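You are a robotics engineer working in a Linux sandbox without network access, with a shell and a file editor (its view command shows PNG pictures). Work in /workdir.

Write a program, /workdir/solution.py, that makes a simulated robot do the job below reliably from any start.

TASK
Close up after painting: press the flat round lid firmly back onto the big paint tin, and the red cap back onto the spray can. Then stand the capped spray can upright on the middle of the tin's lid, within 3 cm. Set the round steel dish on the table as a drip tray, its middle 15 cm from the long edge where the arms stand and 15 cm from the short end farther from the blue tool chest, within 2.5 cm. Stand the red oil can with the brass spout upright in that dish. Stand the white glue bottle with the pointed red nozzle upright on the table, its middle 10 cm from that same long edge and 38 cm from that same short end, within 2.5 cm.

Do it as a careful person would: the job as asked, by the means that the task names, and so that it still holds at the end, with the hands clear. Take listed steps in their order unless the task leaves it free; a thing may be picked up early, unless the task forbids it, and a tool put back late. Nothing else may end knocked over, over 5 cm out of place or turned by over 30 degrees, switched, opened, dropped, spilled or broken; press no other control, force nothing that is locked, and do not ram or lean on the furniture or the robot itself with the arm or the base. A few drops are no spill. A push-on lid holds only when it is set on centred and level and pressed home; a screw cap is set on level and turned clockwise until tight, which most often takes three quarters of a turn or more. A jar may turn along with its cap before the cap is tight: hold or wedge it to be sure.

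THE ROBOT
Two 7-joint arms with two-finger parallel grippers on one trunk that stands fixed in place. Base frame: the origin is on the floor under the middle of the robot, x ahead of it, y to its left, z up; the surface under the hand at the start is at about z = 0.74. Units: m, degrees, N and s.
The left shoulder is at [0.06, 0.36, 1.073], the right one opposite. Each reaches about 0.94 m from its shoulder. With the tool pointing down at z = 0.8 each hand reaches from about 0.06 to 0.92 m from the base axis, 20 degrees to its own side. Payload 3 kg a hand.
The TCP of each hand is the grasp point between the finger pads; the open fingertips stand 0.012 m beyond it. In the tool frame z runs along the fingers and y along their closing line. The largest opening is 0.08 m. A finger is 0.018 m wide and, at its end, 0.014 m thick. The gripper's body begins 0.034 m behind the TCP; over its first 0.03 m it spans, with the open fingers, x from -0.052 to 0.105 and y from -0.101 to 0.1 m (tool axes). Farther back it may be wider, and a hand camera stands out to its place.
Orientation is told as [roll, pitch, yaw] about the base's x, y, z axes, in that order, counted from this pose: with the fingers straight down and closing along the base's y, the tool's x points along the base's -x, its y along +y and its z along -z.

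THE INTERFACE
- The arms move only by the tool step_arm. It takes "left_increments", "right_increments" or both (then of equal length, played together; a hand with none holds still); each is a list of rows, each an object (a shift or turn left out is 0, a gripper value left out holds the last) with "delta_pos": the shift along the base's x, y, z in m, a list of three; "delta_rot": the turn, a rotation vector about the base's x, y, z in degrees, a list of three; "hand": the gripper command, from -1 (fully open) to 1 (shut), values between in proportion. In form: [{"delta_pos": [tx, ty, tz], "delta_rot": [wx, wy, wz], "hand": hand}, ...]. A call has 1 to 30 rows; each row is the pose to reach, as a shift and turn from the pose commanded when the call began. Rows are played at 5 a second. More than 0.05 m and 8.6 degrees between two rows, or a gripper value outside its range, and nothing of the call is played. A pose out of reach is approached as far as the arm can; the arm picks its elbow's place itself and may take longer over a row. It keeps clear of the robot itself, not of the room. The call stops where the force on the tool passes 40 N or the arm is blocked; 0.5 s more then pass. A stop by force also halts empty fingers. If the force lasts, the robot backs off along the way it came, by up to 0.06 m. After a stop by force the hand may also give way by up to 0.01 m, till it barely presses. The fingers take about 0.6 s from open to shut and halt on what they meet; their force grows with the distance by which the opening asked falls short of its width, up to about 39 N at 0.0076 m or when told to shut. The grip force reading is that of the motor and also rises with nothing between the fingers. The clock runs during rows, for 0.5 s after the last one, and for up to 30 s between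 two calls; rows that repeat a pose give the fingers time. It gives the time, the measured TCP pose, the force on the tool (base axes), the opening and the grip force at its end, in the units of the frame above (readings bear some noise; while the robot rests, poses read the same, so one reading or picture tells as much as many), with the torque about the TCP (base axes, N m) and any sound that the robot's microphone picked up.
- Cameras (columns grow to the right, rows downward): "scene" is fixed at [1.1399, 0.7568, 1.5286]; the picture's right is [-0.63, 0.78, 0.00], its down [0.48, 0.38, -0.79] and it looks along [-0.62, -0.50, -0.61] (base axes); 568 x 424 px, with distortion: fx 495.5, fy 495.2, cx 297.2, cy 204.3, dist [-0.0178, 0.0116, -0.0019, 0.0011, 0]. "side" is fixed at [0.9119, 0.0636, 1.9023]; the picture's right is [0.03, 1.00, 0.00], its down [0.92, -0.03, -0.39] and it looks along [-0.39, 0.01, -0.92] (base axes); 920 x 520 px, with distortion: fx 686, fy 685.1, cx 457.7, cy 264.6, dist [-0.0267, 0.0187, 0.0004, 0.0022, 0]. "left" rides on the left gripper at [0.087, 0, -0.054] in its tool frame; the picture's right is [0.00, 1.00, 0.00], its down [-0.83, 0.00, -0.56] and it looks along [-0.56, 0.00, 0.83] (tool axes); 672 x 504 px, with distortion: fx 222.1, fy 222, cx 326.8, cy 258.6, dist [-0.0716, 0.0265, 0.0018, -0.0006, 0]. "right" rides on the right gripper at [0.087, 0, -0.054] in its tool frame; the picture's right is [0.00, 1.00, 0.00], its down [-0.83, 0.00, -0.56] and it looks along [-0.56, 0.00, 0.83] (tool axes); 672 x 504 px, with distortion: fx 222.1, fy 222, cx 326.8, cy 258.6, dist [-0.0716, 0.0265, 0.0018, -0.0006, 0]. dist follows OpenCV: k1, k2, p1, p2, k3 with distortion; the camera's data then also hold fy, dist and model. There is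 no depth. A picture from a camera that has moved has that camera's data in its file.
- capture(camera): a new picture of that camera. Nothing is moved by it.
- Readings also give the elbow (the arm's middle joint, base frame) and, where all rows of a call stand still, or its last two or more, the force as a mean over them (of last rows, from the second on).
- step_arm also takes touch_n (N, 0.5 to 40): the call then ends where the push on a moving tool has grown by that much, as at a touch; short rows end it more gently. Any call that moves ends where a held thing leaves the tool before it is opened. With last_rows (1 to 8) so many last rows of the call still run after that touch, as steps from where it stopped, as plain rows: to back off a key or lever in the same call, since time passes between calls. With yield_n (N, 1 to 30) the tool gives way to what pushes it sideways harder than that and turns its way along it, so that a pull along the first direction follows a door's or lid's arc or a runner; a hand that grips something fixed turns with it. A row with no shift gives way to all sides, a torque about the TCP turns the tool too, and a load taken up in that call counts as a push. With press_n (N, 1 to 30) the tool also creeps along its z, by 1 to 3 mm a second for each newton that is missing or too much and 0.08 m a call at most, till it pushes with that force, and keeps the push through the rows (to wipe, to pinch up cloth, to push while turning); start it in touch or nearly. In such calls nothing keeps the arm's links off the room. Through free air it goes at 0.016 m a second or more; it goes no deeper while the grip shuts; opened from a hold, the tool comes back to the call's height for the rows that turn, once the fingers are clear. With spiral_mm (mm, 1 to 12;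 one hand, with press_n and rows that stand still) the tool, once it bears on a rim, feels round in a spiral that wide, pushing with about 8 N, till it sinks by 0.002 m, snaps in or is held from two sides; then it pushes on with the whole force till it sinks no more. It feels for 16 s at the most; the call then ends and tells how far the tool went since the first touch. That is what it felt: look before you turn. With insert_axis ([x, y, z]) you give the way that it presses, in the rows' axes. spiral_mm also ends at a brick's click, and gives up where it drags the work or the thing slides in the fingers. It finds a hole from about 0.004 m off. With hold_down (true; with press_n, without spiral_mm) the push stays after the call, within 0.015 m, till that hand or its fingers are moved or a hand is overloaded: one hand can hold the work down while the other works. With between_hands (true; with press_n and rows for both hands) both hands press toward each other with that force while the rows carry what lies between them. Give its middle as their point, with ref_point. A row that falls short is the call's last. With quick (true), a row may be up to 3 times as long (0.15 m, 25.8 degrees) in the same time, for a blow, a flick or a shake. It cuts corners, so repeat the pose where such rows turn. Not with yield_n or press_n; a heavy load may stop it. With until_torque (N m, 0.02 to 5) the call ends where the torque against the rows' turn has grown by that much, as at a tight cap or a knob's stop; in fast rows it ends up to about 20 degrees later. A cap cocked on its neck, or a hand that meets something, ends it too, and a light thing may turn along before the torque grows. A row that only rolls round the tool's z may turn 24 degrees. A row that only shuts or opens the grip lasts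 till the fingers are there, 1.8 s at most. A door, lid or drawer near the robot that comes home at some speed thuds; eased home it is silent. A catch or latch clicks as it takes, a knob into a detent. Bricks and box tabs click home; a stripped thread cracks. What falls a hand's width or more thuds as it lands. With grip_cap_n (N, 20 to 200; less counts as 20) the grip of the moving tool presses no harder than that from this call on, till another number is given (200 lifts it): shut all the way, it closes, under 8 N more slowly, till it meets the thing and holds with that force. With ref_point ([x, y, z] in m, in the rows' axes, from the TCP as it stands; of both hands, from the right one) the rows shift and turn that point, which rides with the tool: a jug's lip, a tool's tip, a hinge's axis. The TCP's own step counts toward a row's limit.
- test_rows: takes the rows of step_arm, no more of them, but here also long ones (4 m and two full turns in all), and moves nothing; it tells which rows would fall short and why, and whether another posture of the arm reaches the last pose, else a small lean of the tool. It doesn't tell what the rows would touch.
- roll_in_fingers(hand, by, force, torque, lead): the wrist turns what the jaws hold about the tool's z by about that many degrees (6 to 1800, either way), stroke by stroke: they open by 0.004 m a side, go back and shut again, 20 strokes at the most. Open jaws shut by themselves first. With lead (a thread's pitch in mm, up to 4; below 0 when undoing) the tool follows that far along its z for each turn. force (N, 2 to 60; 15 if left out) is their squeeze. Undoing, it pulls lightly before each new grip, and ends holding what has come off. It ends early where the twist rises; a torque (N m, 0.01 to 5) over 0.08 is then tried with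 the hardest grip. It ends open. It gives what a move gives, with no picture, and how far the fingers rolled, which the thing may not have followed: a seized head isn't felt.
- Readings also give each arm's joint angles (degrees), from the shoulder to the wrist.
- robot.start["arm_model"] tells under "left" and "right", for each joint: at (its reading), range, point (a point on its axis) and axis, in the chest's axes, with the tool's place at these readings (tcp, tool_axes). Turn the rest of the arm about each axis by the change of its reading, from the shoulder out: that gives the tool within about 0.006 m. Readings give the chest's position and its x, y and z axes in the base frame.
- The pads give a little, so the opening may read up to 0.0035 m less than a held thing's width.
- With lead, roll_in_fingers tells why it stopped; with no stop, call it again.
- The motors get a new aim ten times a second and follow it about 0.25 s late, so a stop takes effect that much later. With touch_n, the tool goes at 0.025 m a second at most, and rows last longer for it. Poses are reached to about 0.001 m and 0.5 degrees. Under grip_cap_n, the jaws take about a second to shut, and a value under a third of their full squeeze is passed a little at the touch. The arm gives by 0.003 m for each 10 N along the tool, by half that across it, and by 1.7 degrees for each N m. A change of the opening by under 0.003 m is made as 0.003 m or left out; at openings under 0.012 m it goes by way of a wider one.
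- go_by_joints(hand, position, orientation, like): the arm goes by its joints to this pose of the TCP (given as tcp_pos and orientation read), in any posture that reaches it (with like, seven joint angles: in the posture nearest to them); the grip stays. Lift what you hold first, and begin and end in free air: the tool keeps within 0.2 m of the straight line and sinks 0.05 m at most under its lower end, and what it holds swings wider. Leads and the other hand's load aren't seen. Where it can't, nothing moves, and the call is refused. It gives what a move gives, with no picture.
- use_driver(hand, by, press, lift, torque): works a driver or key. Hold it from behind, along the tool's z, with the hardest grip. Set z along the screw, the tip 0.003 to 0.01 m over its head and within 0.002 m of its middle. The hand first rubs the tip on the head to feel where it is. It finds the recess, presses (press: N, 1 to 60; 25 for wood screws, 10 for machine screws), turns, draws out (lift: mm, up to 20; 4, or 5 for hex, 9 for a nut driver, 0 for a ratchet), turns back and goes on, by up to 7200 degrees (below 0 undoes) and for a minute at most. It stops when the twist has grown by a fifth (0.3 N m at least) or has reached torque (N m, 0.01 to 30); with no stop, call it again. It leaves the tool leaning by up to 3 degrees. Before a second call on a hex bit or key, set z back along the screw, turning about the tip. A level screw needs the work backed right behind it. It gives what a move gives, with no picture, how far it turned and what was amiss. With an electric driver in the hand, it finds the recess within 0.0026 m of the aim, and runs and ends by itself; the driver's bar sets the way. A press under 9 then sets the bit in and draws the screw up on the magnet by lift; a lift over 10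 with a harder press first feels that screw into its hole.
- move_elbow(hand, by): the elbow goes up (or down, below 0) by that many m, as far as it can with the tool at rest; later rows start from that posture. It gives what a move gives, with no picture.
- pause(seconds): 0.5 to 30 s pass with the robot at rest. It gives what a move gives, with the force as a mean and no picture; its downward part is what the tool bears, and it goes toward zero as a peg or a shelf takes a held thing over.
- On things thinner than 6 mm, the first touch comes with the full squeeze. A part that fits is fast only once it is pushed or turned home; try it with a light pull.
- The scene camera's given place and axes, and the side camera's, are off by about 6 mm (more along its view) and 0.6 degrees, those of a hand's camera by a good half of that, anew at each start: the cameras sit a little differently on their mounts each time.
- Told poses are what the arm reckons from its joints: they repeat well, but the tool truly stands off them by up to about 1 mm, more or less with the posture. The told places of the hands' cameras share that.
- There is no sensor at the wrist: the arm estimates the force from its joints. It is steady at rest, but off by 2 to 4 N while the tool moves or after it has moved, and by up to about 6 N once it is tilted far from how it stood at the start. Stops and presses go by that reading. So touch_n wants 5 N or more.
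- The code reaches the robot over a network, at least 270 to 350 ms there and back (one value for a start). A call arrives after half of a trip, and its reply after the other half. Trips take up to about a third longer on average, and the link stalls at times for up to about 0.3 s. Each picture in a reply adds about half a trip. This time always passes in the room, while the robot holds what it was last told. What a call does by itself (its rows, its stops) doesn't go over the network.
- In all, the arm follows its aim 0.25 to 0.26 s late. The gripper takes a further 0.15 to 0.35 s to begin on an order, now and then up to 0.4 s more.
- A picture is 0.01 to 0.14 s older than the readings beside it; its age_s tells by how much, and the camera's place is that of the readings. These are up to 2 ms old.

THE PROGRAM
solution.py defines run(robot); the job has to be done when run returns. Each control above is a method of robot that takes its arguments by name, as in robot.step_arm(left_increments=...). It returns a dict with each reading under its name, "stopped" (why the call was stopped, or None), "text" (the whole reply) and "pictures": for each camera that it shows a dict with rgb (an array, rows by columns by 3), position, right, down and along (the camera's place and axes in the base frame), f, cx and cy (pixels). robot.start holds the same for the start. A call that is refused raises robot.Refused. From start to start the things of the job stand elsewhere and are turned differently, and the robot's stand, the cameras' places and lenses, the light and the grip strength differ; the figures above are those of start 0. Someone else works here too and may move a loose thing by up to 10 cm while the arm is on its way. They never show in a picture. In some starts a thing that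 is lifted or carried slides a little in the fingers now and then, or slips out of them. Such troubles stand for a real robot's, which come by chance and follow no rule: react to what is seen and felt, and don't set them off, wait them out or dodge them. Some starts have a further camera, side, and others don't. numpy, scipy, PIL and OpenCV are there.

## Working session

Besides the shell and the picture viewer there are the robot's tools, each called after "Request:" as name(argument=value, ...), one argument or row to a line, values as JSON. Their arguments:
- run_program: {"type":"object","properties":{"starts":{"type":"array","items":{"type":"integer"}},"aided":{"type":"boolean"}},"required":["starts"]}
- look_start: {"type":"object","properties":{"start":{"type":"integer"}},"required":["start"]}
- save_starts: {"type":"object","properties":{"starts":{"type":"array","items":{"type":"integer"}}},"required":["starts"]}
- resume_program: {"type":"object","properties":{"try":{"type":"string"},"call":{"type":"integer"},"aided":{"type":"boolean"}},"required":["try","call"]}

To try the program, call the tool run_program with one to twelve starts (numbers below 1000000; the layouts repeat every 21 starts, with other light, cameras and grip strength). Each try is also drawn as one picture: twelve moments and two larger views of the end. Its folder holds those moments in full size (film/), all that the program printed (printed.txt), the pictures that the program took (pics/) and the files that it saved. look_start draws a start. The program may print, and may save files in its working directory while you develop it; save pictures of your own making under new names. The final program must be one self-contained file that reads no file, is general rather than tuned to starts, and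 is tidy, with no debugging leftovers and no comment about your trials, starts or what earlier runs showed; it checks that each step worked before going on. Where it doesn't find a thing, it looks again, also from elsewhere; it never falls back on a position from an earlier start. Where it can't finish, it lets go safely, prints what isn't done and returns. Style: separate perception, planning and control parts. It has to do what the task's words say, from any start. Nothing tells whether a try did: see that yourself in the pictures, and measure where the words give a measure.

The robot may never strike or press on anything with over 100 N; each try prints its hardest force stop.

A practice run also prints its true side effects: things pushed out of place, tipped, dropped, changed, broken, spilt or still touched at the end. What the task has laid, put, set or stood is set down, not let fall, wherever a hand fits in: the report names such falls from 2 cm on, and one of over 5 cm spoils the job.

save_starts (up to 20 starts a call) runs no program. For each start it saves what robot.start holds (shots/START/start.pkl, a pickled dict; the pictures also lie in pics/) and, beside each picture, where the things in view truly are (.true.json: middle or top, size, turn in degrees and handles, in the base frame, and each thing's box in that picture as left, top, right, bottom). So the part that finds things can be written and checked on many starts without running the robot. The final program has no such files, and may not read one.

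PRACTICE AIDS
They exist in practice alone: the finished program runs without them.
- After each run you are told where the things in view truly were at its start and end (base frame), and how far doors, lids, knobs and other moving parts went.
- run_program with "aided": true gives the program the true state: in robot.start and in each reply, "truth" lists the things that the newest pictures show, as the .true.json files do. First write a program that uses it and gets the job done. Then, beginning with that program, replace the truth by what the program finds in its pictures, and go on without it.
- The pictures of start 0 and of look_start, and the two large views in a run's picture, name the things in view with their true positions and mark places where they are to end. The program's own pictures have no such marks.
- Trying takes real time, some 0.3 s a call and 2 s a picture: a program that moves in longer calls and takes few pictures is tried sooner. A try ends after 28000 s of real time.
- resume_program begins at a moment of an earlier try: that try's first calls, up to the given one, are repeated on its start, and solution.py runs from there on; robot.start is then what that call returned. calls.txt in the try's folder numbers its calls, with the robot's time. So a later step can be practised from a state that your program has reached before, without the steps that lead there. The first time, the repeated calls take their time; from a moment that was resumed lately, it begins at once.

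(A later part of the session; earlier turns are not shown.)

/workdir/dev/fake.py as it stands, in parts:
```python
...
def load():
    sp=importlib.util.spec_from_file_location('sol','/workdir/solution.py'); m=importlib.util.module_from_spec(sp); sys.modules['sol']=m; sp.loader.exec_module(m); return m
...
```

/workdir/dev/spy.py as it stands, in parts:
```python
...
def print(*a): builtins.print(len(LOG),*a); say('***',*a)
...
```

```bash
cd /workdir; ls; ls runs | tail -20; ls runs/039_*112* ; cat dev/src/b_see.py
```

```text
dev
pics
runs
shots
solution.py
start0
037_start5
037_start94
037_start99
038_start101
038_start5
038_start7
038_start94
038_start99
039_start106
039_start107
039_start108
039_start109
039_start110
039_start111
039_start112
039_start113
039_start114
039_start115
039_start116
039_start117
calls.txt
film
film.png
log.pkl
pics
printed.txt
say.txt
solution.py
# ======================================================================================
# Perception
# ======================================================================================

TINTS = ("red", "sage", "green", "brass")

# What each thing looks like: profiles turned about its axis, from the foot up and round the top.
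# A row is (radius, height, colour of the band up to the next row), in mm. Colours outside TINTS
# say only where there is an edge. Each profile comes with the share to which it is flattened.
TIN_WALL = [(73.5, 3, "label"), (73.5, 125, "?"), (73.5, 139, "green"), (73.7, 151.5, "steel"), (74.3, 155.5, "steel")]
CAN_WALL = [(0, 4, "steel"), (32, 4, "label"), (32, 120, "?"), (32, 131, "red"), (32, 144.5, "steel")]
PROFILES = {
    "tin": [(1, TIN_WALL + [(67.7, 155, "steel"), (68, 134, "sage"), (0, 134, "")])],
    "lid": [(1, [(72.5, 1, "steel"), (71.5, 3, "steel"), (64, 2.5, "face"), (22.5, 2, "sage"), (0, 2, "")])],
    "closed tin": [(1, TIN_WALL + [(71.5, 160.5, "steel"), (64, 160, "face"), (22.5, 159.5, "sage"), (0, 159.5, "")])],
    "cap": [(1, [(0, 0, "red"), (32.3, 0, "red"), (32, 47.5, "red"), (29.2, 51, "red"), (0, 51, "")])],
    "can": [(1, CAN_WALL + [(31.7, 147, "steel"), (23, 161, "steel"), (15, 166, "steel"), (7.5, 166, "steel"),
                            (7.5, 178.5, "steel"), (0, 178.5, "")])],
    "capped can": [(1, CAN_WALL[:4] + [(32.3, 148, "red"), (32, 195.5, "red"), (29.2, 199, "red"), (0, 199, "")])],
    "dish": [(1, [(62.5, 6, "steel"), (73.5, 38, "steel"), (75, 41, "steel"), (71.7, 41, "steel"),
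                  (63, 11, "floor"), (0, 11, "")])],
    "oil": [(1, [(0, 1, "red"), (38.3, 1, "red"), (38.3, 68, "red"), (19, 98, "brass"), (20, 99, "brass"),
                 (19.5, 110, "brass"), (8.5, 114, "brass"), (8, 130, "")])],
    "glue": [(0.64, [(33.3, 2.5, "white"), (33.5, 13, "label"), (33.7, 84, "white"), (34, 95, "white"),
                     (17.5, 125, "?"), (14, 130, "")]),
             (1, [(14.3, 133, "red"), (14, 148.5, "red"), (7, 150, "red"), (3, 175, "")])],
}
SPOUT_RADIUS = 0.004
TINT_AXES = np.array([(2, -1, -1), (-5, 9, -4), (-4, 7, -3), (2, 1, -3)])
TINT_WEIGHT = {"tin": 1, "lid": 6, "closed tin": 4, "cap": 1, "can": 3, "capped can": 2, "dish": 1, "oil": 1, "glue": 4}
# The least likeness that counts as seeing a thing.
FAIR_LIKENESS = {"tin": 0.36, "lid": 0.45, "closed tin": 0.28, "cap": 0.55, "can": 0.33, "capped can": 0.42,
                 "dish": 0.42, "oil": 0.35, "glue": 0.33}

MAP_LOW, MAP_HIGH, MAP_STEP = np.array([0.1, -1.7]), np.array([1.7, 1.7]), 0.004
REACH = 1.0

# How far a fit may shift (x, y, z) and turn (radians about x, y, z) what it fits.
STANDING = (0.02, 0.02, 1e-6, 1e-6, 1e-6, 0.3)
LOOSE = (0.002, 0.002, 0.002, 0.02, 0.02, 0.02)
MOUNT_PLAY = np.array([0.003, 0.003, 0.004, 0.006, 0.006, 0.006])


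def ramp(value, low, high):
    return np.clip((value - low) / (high - low), 0, 1)


def sample(image, pixels):
    """The image's values at these (column, row) places, interpolated."""
    flat = pixels.reshape(-1, 2).astype(np.float32)
    padded = np.resize(flat, (len(flat) // 1024 + 1, 1024, 2))
    values = cv2.remap(image, padded, None, cv2.INTER_LINEAR, borderMode=cv2.BORDER_REPLICATE)
    return values.reshape(-1, *image.shape[2:])[:len(flat)].reshape(pixels.shape[:-1] + image.shape[2:])


def white_of(rgb):
    """The colour of the lit table: the lightest and coolest of the smooth, nearly grey areas."""
    small = cv2.resize(rgb, None, fx=0.25, fy=0.25, interpolation=cv2.INTER_AREA).astype(np.float32)
    level = small.max(2)
    rough = cv2.morphologyEx(level, cv2.MORPH_GRADIENT, np.ones((3, 3)))
    plain = (rough < 0.1 * level + 4) & (level < 252) & (small.min(2) > 0.8 * level)
    greys = small[plain] if plain.any() else small.reshape(-1, 3)
    coolness = greys[:, 2] - 0.5 * greys[:, 0]
    return np.median(greys[coolness >= np.percentile(coolness, 80)], axis=0)


@dataclass(eq=False)
class Camera:
    """What is learnt about a camera: its whites, and its shift and turn (radians) on its mount."""
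    whites: list = field(default_factory=list)
    offset: np.ndarray = field(default_factory=lambda: np.zeros(6))


class View:
    """One picture: its geometry, its colours, the directions of its edges and what the robot hides."""

    def __init__(self, picture, camera, on_hand, robot_balls):
        self.camera, self.on_hand = camera, on_hand
        self.told_eye = np.array(picture["position"])
        self.told_axes = Rotation.from_matrix([picture[key] for key in ("right", "down", "along")]).as_matrix()
        self.focal = np.array([picture["f"], picture.get("fy", picture["f"])])
        self.centre = np.array([picture["cx"], picture["cy"]])
        self.distortion = picture.get("dist", [0.0] * 5)
        camera.whites.append(white_of(picture["rgb"]))
        self.colours = cv2.GaussianBlur(picture["rgb"] / np.median(camera.whites, axis=0), (0, 0), 0.7)
        self.colours = self.colours.astype(np.float32)
        self.tints = self.find_tints()
        self.grain = self.find_grain()
        self.clear = self.find_clear(robot_balls)

    def find_tints(self):
        red, green, blue = cv2.split(cv2.GaussianBlur(self.colours, (0, 0), 0.7))
        level = np.maximum(np.maximum(red, green), blue) + 0.05
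        warm, yellow = (red - green) / level, (green - blue) / level
        return np.dstack([
            ramp(warm, 0.2, 0.45) * ramp(yellow, 0.2, 0.1),
            ramp(warm, -0.02, -0.07) * ramp(yellow, 0.03, 0.08) * ramp(warm, -0.28, -0.18) * ramp(level, 0.25, 0.4),
            ramp(warm, -0.05, -0.15) * ramp(yellow, 0.05, 0.15),
            ramp(yellow, 0.15, 0.24) * ramp(warm, 0.05, 0.12) * ramp(warm, 0.42, 0.3)])

    def find_grain(self):
        """The edges' direction as a doubled angle, with a length near 1 on a clean edge."""
        across, down = (cv2.Sobel(self.colours, cv2.CV_32F, *order, scale=1 / 8) for order in ((1, 0), (0, 1)))
        xx, xy, yy = (cv2.GaussianBlur((a * b).sum(2), (0, 0), 1.5)
                      for a, b in ((across, across), (across, down), (down, down)))
        return np.dstack([xx - yy, 2 * xy]) / (xx + yy + 1e-3)[..., None]

    def find_clear(self, robot_balls):
        """How far each pixel sees before it meets the robot."""
        clear = np.zeros(self.colours.shape[:2], np.float32)
        clear[3:-3, 3:-3] = 10
        if self.on_hand:
            clear[int(self.centre[1] + 0.74 * self.focal[1]):] = 0
        pixels, depths = self.project(robot_balls[:, :3])
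        ranges, robot = np.linalg.norm(robot_balls[:, :3] - self.eye, axis=1), clear.copy()
        for ball in np.argsort(-ranges):
            if depths[ball] > 1.5 * robot_balls[ball, 3] and pixels[ball, 0] > -1e3:
                radius = self.focal[0] * robot_balls[ball, 3] * ranges[ball] / depths[ball] ** 2
                cv2.circle(robot, tuple(map(int, pixels[ball])), int(radius) + 4, ranges[ball], cv2.FILLED)
        return np.minimum(clear, robot)

    @property
    def eye(self):
        return self.told_eye + self.camera.offset[:3] @ self.told_axes

    def project(self, points):
        """Pixels and depths; what lies behind the camera or far outside its view lands far off."""
        axes = Rotation.from_rotvec(-self.camera.offset[3:]).as_matrix() @ self.told_axes
        local = (points - self.eye) @ axes.T
        depth = np.maximum(local[..., 2], 1e-3)
        x, y = local[..., 0] / depth, local[..., 1] / depth
        k1, k2, p1, p2, k3 = self.distortion
        r2 = x * x + y * y
        scale = 1 + r2 * (k1 + r2 * (k2 + r2 * k3)) + 2 * (p1 * y + p2 * x)
        pixels = np.stack([x * scale + p2 * r2, y * scale + p1 * r2], axis=-1) * self.focal + self.centre
        pixels[r2 > 5] = -1e4
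        return pixels, depth

    def sees(self, points, pixels):
        return sample(self.clear, pixels) > np.linalg.norm(points - self.eye, axis=-1)

    def trace(self, points, tangents):
        """For points on edges: pixels, the edges' outward normals, pixels per metre, and which are in view."""
        pixels, depth = self.project(points)
        run = unit(self.project(points + 1e-3 * tangents)[0] - pixels)
        return pixels, run[..., ::-1] * [-1, 1], self.focal[0] / depth, self.sees(points, pixels)

    def edge_evidence(self, pixels, normals, reach, tints):
        """From -1 to 1: how much these look like edges, with the given tint (-1: any) on the inner side."""
        step = normals * reach[..., None]
        change = sample(self.tints, pixels - step) - sample(self.tints, pixels + step)
        tinted = np.take_along_axis(change, np.maximum(tints, 0)[..., None], axis=-1)[..., 0]
        grain, x, y = sample(self.grain, pixels), normals[..., 0], normals[..., 1]
        return np.where(tints >= 0, tinted, grain[..., 0] * (x * x - y * y) + grain[..., 1] * 2 * x * y)


def band_edges(rows, index, eyes, spacing):
    """The two sides and the two rims of one band of a profile: (points, tangents, seen) for each."""
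    def facing(band, rays):
        (r0, z0), (r1, z1) = rows[band][:2], rows[band + 1][:2]
        return (z1 - z0) * ((eyes * rays).sum(-1) - r0) > (r1 - r0) * (eyes[..., 2] - z0)

    (r0, z0, colour), (r1, z1, _) = rows[index:index + 2]
    if z1 - z0 > 0.004:
        count = int(np.ceil(np.hypot(r1 - r0, z1 - z0) / spacing))
        shares = ((np.arange(count) + 0.5) / count)[:, None]
        cosine = (r0 + (r1 - r0) / (z1 - z0) * (eyes[..., 2] - z0)) / (np.hypot(eyes[..., 0], eyes[..., 1]) + 1e-9)
        for side in (1, -1):
            rays = heading(bearing(eyes) + side * np.degrees(np.arccos(np.clip(cosine, -1, 1))))
            slope = (r1 - r0) * rays + (z1 - z0) * UP
            yield r0 * rays + z0 * UP + shares * slope, side * unit(slope), np.abs(cosine) < 0.95
    for radius, z, neighbour, side in ((r0, z0, index - 1, 1), (r1, z1, index + 1, -1)):
        if radius > 0.005:
            count = max(6, int(2 * np.pi * radius / spacing))
            rays = heading(np.arange(count) * 360 / count)[None]
            seen = facing(index, rays)
            if 0 <= neighbour < len(rows) - 1:
                other = rows[neighbour][2]
                if other == colour or "?" in (colour, other) or (colour not in TINTS and (other in TINTS or side < 0)):
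                    seen &= ~facing(neighbour, rays)
            yield radius * rays + z * UP, side * np.cross(UP, rays), seen


def outline(name, eyes, spacing):
    """A thing's edges in its own frame, seen from each of the eyes: points, tangents, tints and which show."""
    pieces = []
    eyes = eyes[:, None]
    for flatness, profile in PROFILES[name]:
        rows, squash = [(r / 1000, z / 1000, colour) for r, z, colour in profile], np.array([1, flatness, 1])
        rim_radius, rim_height, _ = max(reversed(rows), key=lambda row: row[1])
        for index, (_, z, colour) in enumerate(rows[:-1]):
            for points, tangents, seen in band_edges(rows, index, eyes / squash, spacing):
                if max(row[1] for row in rows[:index + 1]) == rim_height:
                    share = (rim_height - points[..., 2:]) / np.maximum(eyes[..., 2:] - points[..., 2:], 1e-6)
                    through_mouth = level_distance(points, share * (points - eyes)) < rim_radius + 0.001
                    seen = seen & (through_mouth | (share[..., 0] == 0))
                pieces.append((points * squash, tangents * squash, colour, seen))
    if name == "oil":
        line = spread_line(np.c_[SPOUT[:, 0], 0 * SPOUT[:, 0], SPOUT[:, 1]], spacing)
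        middles, runs = (line[1:] + line[:-1]) / 2, unit(np.diff(line, axis=0))
        aside = unit(np.cross(runs, eyes - middles))
        pieces += [(middles + side * SPOUT_RADIUS * aside, side * runs, "brass", True) for side in (1, -1)]
    columns = [[], [], [], []]
    for points, tangents, colour, seen in pieces:
        shape = (len(eyes), points.shape[-2])
        tint = TINTS.index(colour) if colour in TINTS else -1
        for column, value, tail in zip(columns, (points, tangents, tint, seen), ((3,), (3,), (), ())):
            column.append(np.broadcast_to(value, shape + tail))
    return [np.concatenate(column, axis=1) for column in columns]


def spread_line(line, spacing):
    lengths = np.r_[0, np.cumsum(np.linalg.norm(np.diff(line, axis=0), axis=1))]
    stations = np.linspace(0, lengths[-1], 2 + int(lengths[-1] / spacing))
    return np.stack([np.interp(stations, lengths, column) for column in line.T], axis=1)


def hidden(points, eye, things):
    """Which of the points lie behind one of the things, seen from the eye."""
    rays, ranges = unit(points - eye), np.linalg.norm(points - eye, axis=1)
    behind = np.zeros(len(points), bool)
    for a, b, radius in (rod for thing in things for rod in thing.rods()):
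        middle, axis, half = (a + b) / 2 - eye, unit(b - a), np.linalg.norm(b - a) / 2
        near = np.flatnonzero((rays @ middle) ** 2 > middle @ middle - half ** 2 - radius ** 2)
        rise, height = rays[near] @ axis + 1e-9, middle @ axis
        slant = np.maximum(1 - rise ** 2, 1e-9)
        closest = (rays[near] @ middle - rise * height) / slant
        chord = np.sqrt(np.maximum(closest ** 2 - (middle @ middle - height ** 2 - radius ** 2) / slant, 0))
        enters = np.maximum(closest - chord, height / rise - half / np.abs(rise))
        leaves = np.minimum(closest + chord, height / rise + half / np.abs(rise))
        behind[near] |= np.maximum(enters, 0) < np.minimum(leaves, ranges[near] - 0.002)
    return behind


def likeness(views, name, feet, axes, others=(), spacing=0.03, reach=0.005):
    """For each pose of a thing: how well the views show it there (0 to 1), and how many outlines' worth they see."""
    total, sight = np.zeros((2, len(feet)))
    for view in views:
        points, tangents, tints, seen = outline(name, np.einsum("hi,hij->hj", view.eye - feet, axes), spacing)
        pose = np.nonzero(seen)[0]
        points, tangents = ((part @ axes.transpose(0, 2, 1))[seen] for part in (points, tangents))
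        pixels, normals, scale, in_view = view.trace(points + feet[pose], tangents)
        if others:
            in_view &= ~hidden(points + feet[pose], view.eye, others)
        evidence = view.edge_evidence(pixels, normals, np.maximum(reach * scale, 2), tints[seen])
        weights = np.where(tints[seen] >= 0, TINT_WEIGHT[name], 1)
        weights = in_view * weights / np.bincount(pose, weights, len(feet))[pose]
        total += np.bincount(pose, weights * evidence, len(feet))
        sight += np.bincount(pose, weights, len(feet))
    return total / (0.85 * sight + 0.15 * len(views)), sight
< truncated lines 286-353 >
..., columns[edges.name]] = np.hstack([pull, np.cross(arms, pull)])
        if view.camera in columns:
            swing = np.cross(thing.foot + arms - view.eye, pull)
            rate[:, columns[view.camera]] = -np.hstack([pull @ view.told_axes.T, swing @ view.told_axes.T])
        rates.append(rate)
        misses.append(((edges.pixels - pixels[0]) * edges.normals).sum(1))
        weights.append(edges.weights * 40 / (40 + edges.weights.sum()))
    rates, misses, weights = np.vstack(rates), np.concatenate(misses), np.concatenate(weights)
    stiffness = np.concatenate([*freedoms.values(), *(MOUNT_PLAY for _ in cameras)]) ** -2.0
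    bias = np.concatenate([np.zeros(6 * len(freedoms)), *(camera.offset for camera in cameras)])
    change = np.zeros(len(bias))
    for tolerance in (4, 2, 1, 0.7, 0.7):
        weighted = rates.T * weights / (1 + ((misses - rates @ change) / tolerance) ** 2)
        change = np.linalg.solve(weighted @ rates + np.diag(stiffness), weighted @ misses - stiffness * bias)
    for camera in cameras:
        camera.offset = camera.offset + change[columns[camera]]
    for name in freedoms:
        shift, turn = change[columns[name]].reshape(2, 3)
        things[name] = Thing(name, things[name].foot + shift, turned(np.degrees(turn)) @ things[name].axes)


def fit(views, things, freedoms, cameras=()):
    """Fit the things named in freedoms to the views; changes things in place."""
    for slack in (0.008, 0.004, 0.002, 0.001):
        found = [find_edges(view, things[name], [thing for thing in things.values() if thing.name != name],
                            slack * (1 if view.on_hand or not cameras else 3))
                 for view in views for name in freedoms]
        found = [edges for edges in found if edges is not None]
        if found:
            adjust(found, things, freedoms, cameras)


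def lattice(low, high, step):
    """Places on the table's plane, as rows by columns."""
    xs, ys = (np.arange(low[axis], high[axis] + step / 2, step) for axis in (0, 1))
    return np.stack(np.meshgrid(xs, ys, TABLE_Z, indexing="ij"), axis=-1)[:, :, 0]


def places_around(middle, radius, step):
    return at_height(lattice(middle - radius, middle + radius, step).reshape(-1, 3), middle[2])


def best_matches(views, name, feet, stances, others=()):
    """Of the poses (feet with their axes), those that the views show best: in that order, and well apart."""
    scores = np.concatenate([likeness(views, name, feet[first:first + 1000], stances[first:first + 1000], others)[0]
                             for first in range(0, len(feet), 1000)])
    while np.isfinite(scores.max()):
        best = np.argmax(scores)
        yield Thing(name, feet[best], stances[best])
        scores[np.linalg.norm(feet - feet[best], axis=1) < 0.02] = -np.inf


def pairings(feet, stances):
    return np.repeat(feet, len(stances), axis=0), np.tile(stances, (len(feet), 1, 1))


def search(views, name, feet, stances, others=()):
    """The best matches of any foot with any stance; a thing that is not round is then also turned about its axis."""
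    for thing in best_matches(views, name, *pairings(feet, stances), others) if len(feet) else ():
        if name in ("oil", "glue"):
            turns = pairings(places_around(thing.foot, 0.004, 0.004), thing.axes @ all_round(4))
            thing = next(best_matches(views, name, *turns, others))
        yield thing


def mosaic(views, measure, things=()):
    """A measure of the colours, laid out over the table's plane and averaged over the views that see each place."""
    places = lattice(MAP_LOW, MAP_HIGH, MAP_STEP)
    total, count = np.zeros((2, *places.shape[:2]))
    for view in views:
        pixels = view.project(places)[0]
        seen = view.sees(places, pixels)
        seen[seen] = ~hidden(places[seen], view.eye, things)
        colours = sample(view.colours, pixels)
        level = colours.max(2)
        total += seen * measure(colours / (level[..., None] + 0.05), level)
        count += seen
    return total / np.maximum(count, 1)


def find_table(views):
    """The table's near long edge and its short end away from the blue tool chest, or None."""
    places = lattice(MAP_LOW, MAP_HIGH, MAP_STEP).reshape(-1, 3)
    bare = mosaic(views, lambda hue, level: ramp(level * hue.min(2), 0.2, 0.9))
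    blue = mosaic(views, lambda hue, level: ramp(hue[..., 2] - hue[..., 1], 0.2, 0.3) * ramp(level, 0.7, 0.55))
    blue = ndimage.gaussian_filter(blue, 0.04 / MAP_STEP)
    slope = np.stack([ndimage.gaussian_filter(bare, 1, order).ravel() for order in ((1, 0), (0, 1))], axis=1)
    steep = np.linalg.norm(slope, axis=1) > 0.03

    def border(way):
        """The line across this way where the bare table begins: the length seen of it, and how far out it lies."""
        rise, stations = np.histogram(places[steep] @ way, 4000, (-2, 2), weights=slope[steep] @ way[:2] * MAP_STEP)
        rise = ndimage.gaussian_filter1d(rise, 4) * 15
        return rise.max(), stations[np.argmax(rise)] + 0.0005

    inward = max(heading(np.arange(-20, 20, 0.1)), key=border)
    ends = [(along, *border(along)) for along in (np.cross(UP, inward), np.cross(inward, UP))]
    along, end_seen, end = max(ends, key=lambda option: places[np.argmax(blue)] @ option[0] - option[2])
    edge_seen, edge = border(inward)
    if edge_seen < 0.4 or end_seen < 0.15 or blue.max() < 0.05:
        return None
    return Table(edge * inward + end * along + TABLE_Z * UP, inward, along)


def find_clutter(views, table, things):
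    """A map of the distance to whatever else lies on the table: what is darker or more coloured than a shadow."""
    places = lattice(MAP_LOW, MAP_HIGH, MAP_STEP)
    marked = mosaic(views, lambda hue, level: (level < 0.3) | (np.ptp(hue, axis=2) > 0.35), things) > 0.45
    marked &= np.minimum(*table.measure(places)) > 0.01
    for thing in things:
        marked &= level_distance(places, thing.foot) > radius_of(thing.name) + 0.012
    return (ndimage.distance_transform_edt(~marked) * MAP_STEP - 0.004).astype(np.float32)


class World:
    """What is known about the table and the things on it."""

    def __init__(self):
        self.things, self.lost = {}, {}
        self.unconfirmed = set()
        self.table, self.clutter = None, np.ones((2, 2), np.float32)

    def thing(self, name):
        if name not in self.things:
            raise Trouble(f"there is no {name} in sight")
        return self.things[name]

    def others(self, name):
        return [thing for thing in self.things.values() if thing.name != name]

    @property
    def obstacles(self):
        return {**self.lost, **self.things}

    def believe(self, thing):
        self.things[thing.name] = thing
        self.lost.pop(thing.name, None)
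        self.unconfirmed.discard(thing.name)

    def lose(self, name):
        """Stop trusting where a thing is; until it is found, its last place still counts as taken."""
        self.lost[name] = self.things.pop(name)

    def join(self, whole, body, cover):
        self.believe(replace(self.things.pop(body), name=whole))
        del self.things[cover]

    def split(self, whole, body, cover):
        if last := self.things.pop(whole, None) or self.lost.pop(whole, None):
            self.lost.update({name: replace(last, name=name) for name in (body, cover)})

    def seat(self, name):
        """Where the foot of this thing belongs on its support."""
        support, height, _ = SEATS[name]
        return self.thing(support).point(0, height)

    def clutter_distance(self, points):
        return sample(self.clutter, (points[..., 1::-1] - MAP_LOW[::-1]) / MAP_STEP)

    def discover(self, views):
        """Find the table and the things, and tune the cameras by them. Returns whether all were found."""
        self.things, self.lost, self.table = {}, {}, find_table(views)
        if self.table is None:
            return False
        middle = self.table.place(0.3, 0.5)
        for name in ("lid", "tin", "oil", "can", "glue", "cap", "dish"):
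            self.things[name] = next(search(views, name, self.standing_places(name, middle, 0.75, 0.008), [np.eye(3)]))
        cameras = list(dict.fromkeys(view.camera for view in views))
        fit(views, self.things, dict.fromkeys(self.things, STANDING), cameras)
        for name in [name for name, thing in self.things.items() if self.rate(views, thing)[0] < 1]:
            self.lose(name)
        self.table = find_table(views) or self.table
        self.clutter = find_clutter(views, self.table, self.things.values())
        return not self.lost

    def table_places(self, middle, radius, step):
        places = at_height(places_around(middle, radius, step), TABLE_Z)
        return places[(np.minimum(*self.table.measure(places)) > 0) & (places[:, 0] < REACH)]

    def standing_places(self, name, middle, radius, step):
        """Where near middle a thing could stand: on a free part of the table, or on its support."""
        feet = self.table_places(middle, radius, step)
        for other in self.others(name):
            apart = level_distance(feet, other.foot)
            support, height, seat_radius = SEATS.get(name, (None, 0, 0))
            seated = (apart < seat_radius) & (other.name == support)
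            feet[seated, 2] = other.foot[2] + height
            if other.foot[2] < TABLE_Z + 0.005:
                feet = feet[seated | (apart > radius_of(name) + radius_of(other.name) - 0.02)]
        return feet

    def note_standing(self, thing):
        """Expect a thing just let go to have settled upright on what is under it."""
        foot = next(iter(self.standing_places(thing.name, thing.foot, 0, 1)), thing.foot)
        self.believe(Thing(thing.name, foot, turned(thing.righting) @ thing.axes))
        self.unconfirmed.add(thing.name)

    def rate(self, views, thing):
        """How well the views show the thing (1 or more: it is there), and how much of it they see."""
        score, sight = likeness(views, thing.name, thing.foot[None], thing.axes[None], self.others(thing.name),
                                spacing=0.008, reach=0.004)
        return score[0] / FAIR_LIKENESS[thing.name], sight[0]

    def refined(self, views, guess, freedom=None):
        """The guess fitted to the views, and its rating."""
        things = {**self.things, guess.name: guess}
        fit(views, things, {guess.name: freedom or (STANDING if guess.tilt < 1 else LOOSE)})
        return things[guess.name], self.rate(views, things[guess.name])[0]

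    def adopt(self, options, least_rating=1.0):
        """Believe the best rated of the options, if it is good enough; the first one has the benefit of the doubt."""
        thing, rating = max(options, key=lambda option: option[1] + 0.15 * (option is options[0]))
        if rating >= least_rating:
            self.believe(thing)
        return rating >= least_rating

    def candidates(self, views, name, feet, stances):
        """The few likeliest of these poses, each refined and rated."""
        guesses = search(views, name, feet, stances, self.others(name))
        return [self.refined(views, guess) for guess in itertools.islice(guesses, 3)]

    def standing_near(self, views, name, middle, radius):
        return self.candidates(views, name, self.standing_places(name, middle, radius, 0.006), [np.eye(3)])

    def refresh(self, views, focus, held=None):
        """Measure the things in focus anew, and follow any other that has been moved.

        It is trouble if a thing in focus is gone. One that was seen in its place before, and that
        is now hidden or shows only faintly, is taken to be there still.
        """
        gone = []
        for name in sorted(self.things.keys() - {held}, key=lambda name: (name not in focus, name in SEATS, name)):
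            thing = self.things[name]
            rating, sight = self.rate(views, thing)
            in_view = sight > 0.6
            if name in focus or (rating < 1 and in_view):
                stay = self.refined(views, thing) if name in focus else (thing, rating)
                found = self.adopt([stay, *self.standing_near(views, name, thing.foot, 0.14)])
                if name in focus and not found and (name in self.unconfirmed or (in_view and stay[1] < 0.7)):
                    gone.append(name)
        for name in gone:
            self.lose(name)
        if gone:
            raise Trouble(f"not seen where expected: the {', the '.join(gone)}")

    def refresh_held(self, views, name, pose):
        """Measure how a thing lies in the tool at this pose. Returns whether it was seen.

        Most likely it has slid and swung between the pads; failing that, any turn is tried.
        """
        thing, closing = self.things[name], tool_axes(pose)[:, 1]
        slides = np.array([down * UP + ahead * unit(np.cross(UP, closing))
                           for down in np.arange(-0.036, 0.01, 0.004) for ahead in np.arange(-0.016, 0.017, 0.004)])
        swings = turned(np.outer(np.arange(-60, 61, 4), closing))
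        any_turns = turned(list(itertools.product(range(-80, 81, 8), repeat=3)))
        unmoved = self.refined(views, thing, LOOSE)
        for shifts, turns in (pairings(slides, swings), pairings(np.zeros((1, 3)), any_turns)):
            feet = pose[:3] + turns @ (thing.foot - pose[:3]) + shifts
            guesses = itertools.islice(best_matches(views, name, feet, turns @ thing.axes, self.others(name)), 2)
            if self.adopt([unmoved, *(self.refined(views, guess, LOOSE) for guess in guesses)]):
                return True
        return False

    def fallen_near(self, views, name, middle, radius):
        """Candidates that lie on the table or sit askew on their support."""
        feet = self.table_places(middle, radius, 0.01) + radius_of(name) * PROFILES[name][0][0] * UP
        options = self.candidates(views, name, feet, all_round(10) @ turned([90, 0, 0]))
        if name in ("cap", "oil") and SEATS[name][0] in self.things:
            for tilt in (12, 24, 38):
                feet = places_around(self.seat(name), 0.06, 0.006) + radius_of(name) * np.sin(np.radians(tilt)) * UP
                options += self.candidates(views, name, feet, all_round(30) @ turned([tilt, 0, 0]))
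        return options

    def seek(self, views, name, radius, least_rating):
        """Look for a lost thing around where it was last, standing or fallen. Returns whether it was found.

        The spray can may still wear its cap, although that has come loose.
        """
        last = self.lost[name]
        options = [self.refined(views, last)]
        for guise in ("can", "capped can") if name == "can" else (name,):
            options += self.standing_near(views, guise, last.foot, radius)
            if name not in ("tin", "closed tin", "lid", "dish"):
                options += self.fallen_near(views, guise, last.foot, radius)
        return self.adopt([(replace(thing, name=name), rating) for thing, rating in options], least_rating)
```

```bash
cd /workdir; cat runs/039_start112/say.txt | head -40; cat runs/039_start112/printed.txt | head -20; ls runs/039_start112/pics | head -20; cat dev/replay.py; cat dev/spy.py; python3 - <<'E'
import pickle,sys
sys.path.insert(0,'/workdir')
L=pickle.load(open('/workdir/runs/039_start112/log.pkl','rb'))
print(L['table'])
E
```

```text
[51 111.3] find_lost_things can False [0.14, 0.52, 0.49, 0.27, 1.02, 0.93, 0.32, 0.5, 0.49, 0.3, 0.82, 0.71, 0.56]
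[53 162.6]     go_by_joints find_lost_things/look_round/reach_for [] [-53.0, -0.8, 35.5, 101.3, 0.5, 79.2, -79.3] from [-53.0, -0.8, 35.5, 101.4, 0.5, 79.1, -79.4]
[62 182.3] find_lost_things can False [0.29, 0.09, 0.19, 0.2, 0.84, 0.85, 0.89, 0.24, 0.21, 0.19, 0.65, 0.77, 0.58]
[62 182.3] find_lost_things can False [0.29, 0.9, 0.63, 0.43, 0.99, 0.96, 0.87, 0.7, 0.58, 0.39, 0.81, 0.73, 0.58]
[62 182.3] *** The can is nowhere to be seen.
[65 182.3] find_lost_things dish False [0.54, 0.92, 0.92, 0.69]
[67 219.3]     go_by_joints find_lost_things/look_round/reach_for [] [-28.3, -0.7, 23.0, 101.3, 0.5, 79.2, -79.1] from [-28.2, -0.7, 23.0, 101.2, 0.5, 79.3, -79.0]
[76 237.8] find_lost_things dish False [0.52, 0.8, 0.73, 0.65]
[76 237.8] find_lost_things dish False [0.52, 0.88, 0.91, 0.8]
[76 237.8] *** The dish is nowhere to be seen.
[79 237.8] find_lost_things glue False [0.0, 0.12, 0.23, 0.23, 0.23, 0.18, 0.23]
[81 237.8] find_lost_things glue False [0.0, 0.0, 0.0, 0.0, 0.0, 0.0, 0.0]
[81 237.8] find_lost_things glue False [0.0, 0.29, 0.55, 0.41, 0.37, 0.49, 0.48]
[81 237.8] *** The glue is nowhere to be seen.
[84 237.8] find_lost_things cap True [1.55, 1.55, 0.64, 0.65, 1.24, 1.31, 1.25] [0.6012 0.1803 0.74  ] tilt 0
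[87 237.8] find_lost_things oil True [0.29, 1.27, 0.98, 0.28, 0.43, 0.47, 0.45] [0.7384 0.02   0.74  ] tilt 0
[89 283.7]     go_by_joints close_tin/drag_lid/reach_for [] [67.0, -0.5, -14.1, 101.1, -0.1, 79.5, -6.8] from [67.0, -0.5, -14.1, 101.1, -0.1, 79.5, -6.8]
[93 289.3] close_tin/drag_lid SIGHT {'lid': (1.59, 2.33)}
[93 289.3] close_tin/drag_lid lid True [1.59, 1.59, 1.59, 1.59] [0.5903 0.3412 0.74  ] tilt 0 d [0.2 0.4 0. ]
[93 289.3] *** Trouble: there is no place along the table's edge where the lid can be pinched
[97 306.3]     go_by_joints close_tin/drag_lid/reach_for [] [16.0, -0.7, 36.6, 101.1, 0.6, 79.6, -7.5] from [16.0, -0.6, 36.6, 101.0, 0.5, 79.6, -7.5]
[101 312.4] close_tin/drag_lid SIGHT {'lid': (1.6, 2.3)}
[101 312.4] close_tin/drag_lid lid True [1.61, 1.61, 1.61, 1.6] [0.5904 0.3414 0.74  ] tilt 0 d [0.1 0.2 0. ]
[101 312.4] *** Trouble: there is no place along the table's edge where the lid can be pinched
[105 329.4]     go_by_joints close_tin/drag_lid/reach_for [] [-82.1, 0.5, 135.2, 100.9, -0.5, 79.7, -6.8] from [-82.5, 1.1, 135.9, 101.5, -0.9, 79.1, -6.5]
[109 338.2] close_tin/drag_lid SIGHT {'lid': (1.57, 2.32)}
[109 338.2] close_tin/drag_lid lid True [1.57, 1.57, 1.6, 1.49] [0.5902 0.3411 0.74  ] tilt 0 d [-0.2 -0.3  0. ]
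[109 338.2] *** Trouble: there is no place along the table's edge where the lid can be pinched
[113 355.9]     go_by_joints close_tin/drag_lid/reach_for [] [-82.3, 0.6, 135.6, 101.1, -0.7, 79.5, -6.5] from [-82.9, 0.7, 136.2, 101.2, -0.8, 79.5, -6.5]
[117 365.1] close_tin/drag_lid SIGHT {'lid': (1.49, 2.3)}
[117 365.1] close_tin/drag_lid lid True [1.49, 1.49, 1.52, 1.45] [0.5902 0.3411 0.74  ] tilt 0 d [-0. -0.  0.]
[117 365.1] *** Trouble: there is no place along the table's edge where the lid can be pinched
[121 384.1]     go_by_joints close_tin/drag_lid/reach_for [] [-81.3, 0.8, 134.6, 101.2, -0.8, 79.5, -6.7] from [-81.8, 0.8, 135.0, 101.1, -0.7, 79.5, -6.8]
[125 393.1] close_tin/drag_lid SIGHT {'lid': (1.41, 2.33)}
[125 393.1] close_tin/drag_lid lid True [1.42, 1.42, 1.42, 1.42] [0.5904 0.341  0.74  ] tilt 0 d [ 0.2 -0.   0. ]
[125 393.1] *** Trouble: there is no place along the table's edge where the lid can be pinched
[129 410.5]     go_by_joints close_tin/drag_lid/reach_for [] [45.3, -0.7, 7.4, 101.4, 0.3, 79.2, -7.3] from [-52.8, -49.9, 73.4, 97.7, 47.5, 97.4, -39.6]
[133 418.7] close_tin/drag_lid SIGHT {'lid': (1.5, 2.33)}
[133 418.7] close_tin/drag_lid lid True [1.5, 1.5, 1.51, 1.4] [0.5903 0.3411 0.74  ] tilt 0 d [-0.1  0.   0. ]
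[133 418.7] *** Trouble: there is no place along the table's edge where the lid can be pinched
62 The can is nowhere to be seen.
76 The dish is nowhere to be seen.
81 The glue is nowhere to be seen.
93 Trouble: there is no place along the table's edge where the lid can be pinched
101 Trouble: there is no place along the table's edge where the lid can be pinched
109 Trouble: there is no place along the table's edge where the lid can be pinched
117 Trouble: there is no place along the table's edge where the lid can be pinched
125 Trouble: there is no place along the table's edge where the lid can be pinched
133 Trouble: there is no place along the table's edge where the lid can be pinched
141 Trouble: there is no place along the table's edge where the lid can be pinched
149 Trouble: there is no place along the table's edge where the lid can be pinched
163 Not done: press the lid onto the paint tin.
163 Not done: press the cap onto the spray can.
163 Not done: stand the capped spray can on the tin's lid.
163 Not done: set the dish in its place.
163 Not done: stand the oil can in the dish.
163 Not done: stand the glue bottle in its place.
000_left.json
000_left.png
000_right.json
000_right.png
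000_scene.json
000_scene.png
000_side.json
000_side.png
002_left.json
002_left.png
003_right.json
003_right.png
006_left.json
006_left.png
007_right.json
007_right.png
009_left.json
009_left.png
011_right.json
011_right.png
import glob,pickle,numpy as np,ds,cv2,time
exec(''.join(open(f).read() for f in sorted(glob.glob('/workdir/dev/src/*.py'))))
np.set_printoptions(precision=3,suppress=True,linewidth=200)
def moment(run,n):
    """views of the captures ending at call n, world as it was before"""
    D=pickle.load(open(f'/workdir/runs/{run}/log.pkl','rb')); L=D['log']; P={e['n']:e for e in ds.run(run)}
    K={h:Kinematics(D['start'],h) for h in HANDS}; views=[]; k=n; seen=set()
    while k in P and P[k]['cam'] not in seen:
        e=P[k]; seen.add(e['cam']); rd=e['readings']
        robot=np.vstack([K[h].body_balls(np.radians(rd[h+'_joint angles']),rd[h+'_finger_gap']) for h in HANDS])
        w,o=D['cams'][e['cam']]; v=View(ds.pic(e),Camera(list(w),o),e['cam'] in HANDS,robot); v.rgb=ds.pic(e)['rgb']; v.name=e['cam']; views.insert(0,v); k-=1
    W=World(); W.table=Table(*D['table']); W.clutter=D['clutter'].astype(np.float32); e=L[n-1]
    W.things={a:Thing(a,*b) for a,b in e['belief'].items()}
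    return views,W,e,D
def draw(views,things,path='/workdir/dev/v/a.png',half=0.16):
    ims=[]
    for v in views:
        im=v.rgb.copy(); c,d=v.project(things[0].point(0,0.08)[None]); r=int(min(250,half*v.focal[0]/d[0])); s=440/(2*r)
        M=np.array([[s,0,220-s*c[0,0]],[0,s,220-s*c[0,1]]]); im=cv2.warpAffine(im,M,(440,440))
        for t,col in zip(things,((0,255,255),(0,255,0),(255,255,0))):
            p,_,_,seen=(x[0] for x in outline(t.name,((v.eye-t.foot)@t.axes)[None],0.004))
            for q in v.project(t.foot+p[seen]@t.axes.T)[0]: cv2.circle(im,tuple((M@np.r_[q,1]).astype(int).tolist()),1,col,-1)
        ims.append(im)
    cv2.imwrite(path,np.hstack(ims)[...,::-1])


# ---------------- development harness (not part of the final program)
import pickle, time, traceback, sys, builtins
NAMES={'paint tin':'tin','spray can':'can','steel parts dish':'dish','oil can':'oil','glue bottle':'glue'}
OUT=open('say.txt','w'); LOG=[]; TRUE={}
def true_things(reply):
    out={}
    for t in reply.get('truth') or []:
        n=NAMES.get(t['name'])
        if t['name']=='lid': n='lid' if t['size'][0]>0.09 else 'cap'
        if t['name']=='table front strip': n='strip'
        if n: out[n]=t
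    return out
def where():
    f=sys._getframe(2); names=[]
    while f:
        if isinstance(f.f_locals.get('self'),Job) and f.f_code.co_name not in('do','attempt','take_step','<listcomp>','look','watch','w'): names.append(f.f_code.co_name)
        f=f.f_back
    return '/'.join(names[::-1])
def say(*a): builtins.print(f"[{len(LOG)} {JOB.link.readings['clock']}]",*a,file=OUT,flush=True)
def print(*a): builtins.print(len(LOG),*a); say('***',*a)
class Spy:
    def __init__(s,robot):
        s.r=robot; s.start=dict(robot.start); s.Refused=robot.Refused; TRUE.update(true_things(robot.start))
        if NO_SIDE(robot): s.start['pictures']={k:v for k,v in s.start['pictures'].items() if k!='side'}
    def __getattr__(s,name):
        def f(**kw):
            rep=getattr(s.r,name)(**kw)
            new=true_things(rep); TRUE.update(new)
            LOG.append(dict(n=len(LOG)+1,name=name,tag=where(),kw=kw,rep={k:v for k,v in rep.items() if k not in('pictures','truth')},truth=dict(TRUE),fresh=list(new),
                pics={k:{a:b for a,b in v.items() if a!='rgb'} for k,v in rep.get('pictures',{}).items()},
                belief={n:(t.foot,t.axes) for n,t in JOB.world.things.items()},lost={n:t.foot for n,t in JOB.world.lost.items()},aim={h:a.aim for h,a in JOB.arms.items()},
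                load={h:(a.load.name,a.load.foot,a.load.axes) for h,a in JOB.arms.items() if a.load}))
            h=[l for l in rep['text'].splitlines() if l.startswith('heard')]
            if h or name in('move_elbow','go_by_joints'): say('   ',name,where(),h,*([rep[kw['hand']+'_joint angles'],'from',JOB.link.readings[kw['hand']+'_joint angles']] if 'hand' in kw else []))
            return rep
        return f
def NO_SIDE(robot): return False
_adopt=World.adopt
def adopt(self,options,*a,**k):
    name=options[0][0].name; old=self.things.get(name); r=_adopt(self,options,*a,**k); t=self.things.get(name)
    say(where(),name,r,[round(float(o[1]),2) for o in options],*([t.foot,f'tilt {t.tilt:.0f}'] if t else []),*([ 'd',np.round(1000*(t.foot-old.foot),1)] if old else []))
    return r
World.adopt=adopt
_refresh=World.refresh
def refresh(self,views,focus,held=None):
    say(where(),'SIGHT',{n:tuple(round(float(x),2) for x in self.rate(views,self.things[n])) for n in focus if n in self.things and n!=held})
    return _refresh(self,views,focus,held)
World.refresh=refresh
_init=Job.__init__
def init(self,robot):
    global JOB; JOB=self; _init(self,robot)
Job.__init__=init
_do=Job.do
def do(self):
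    try: _do(self)
    except Exception:
        print(traceback.format_exc()); raise
Job.do=do
_run=run
def run(robot):
    np.set_printoptions(precision=4,suppress=True,linewidth=200)
    try: _run(Spy(robot))
    except Exception: print(traceback.format_exc())
    finally:
        w=JOB.world; say('end')
        pickle.dump(dict(log=LOG,start={k:v for k,v in robot.start.items() if k!='pictures'},cams={k:(c.whites,c.offset) for k,c in JOB.cameras.items()},
            table=w.table and (w.table.corner,w.table.inward,w.table.along),clutter=None if w.clutter is None else w.clutter.astype(np.float16),belief={n:(t.foot,t.axes) for n,t in w.things.items()}),open('log.pkl','wb'))
(array([0.4780113 , 1.42633646, 0.74      ]), array([0.99999848, 0.00174533, 0.        ]), array([ 0.00174533, -0.99999848,  0.        ]))
```

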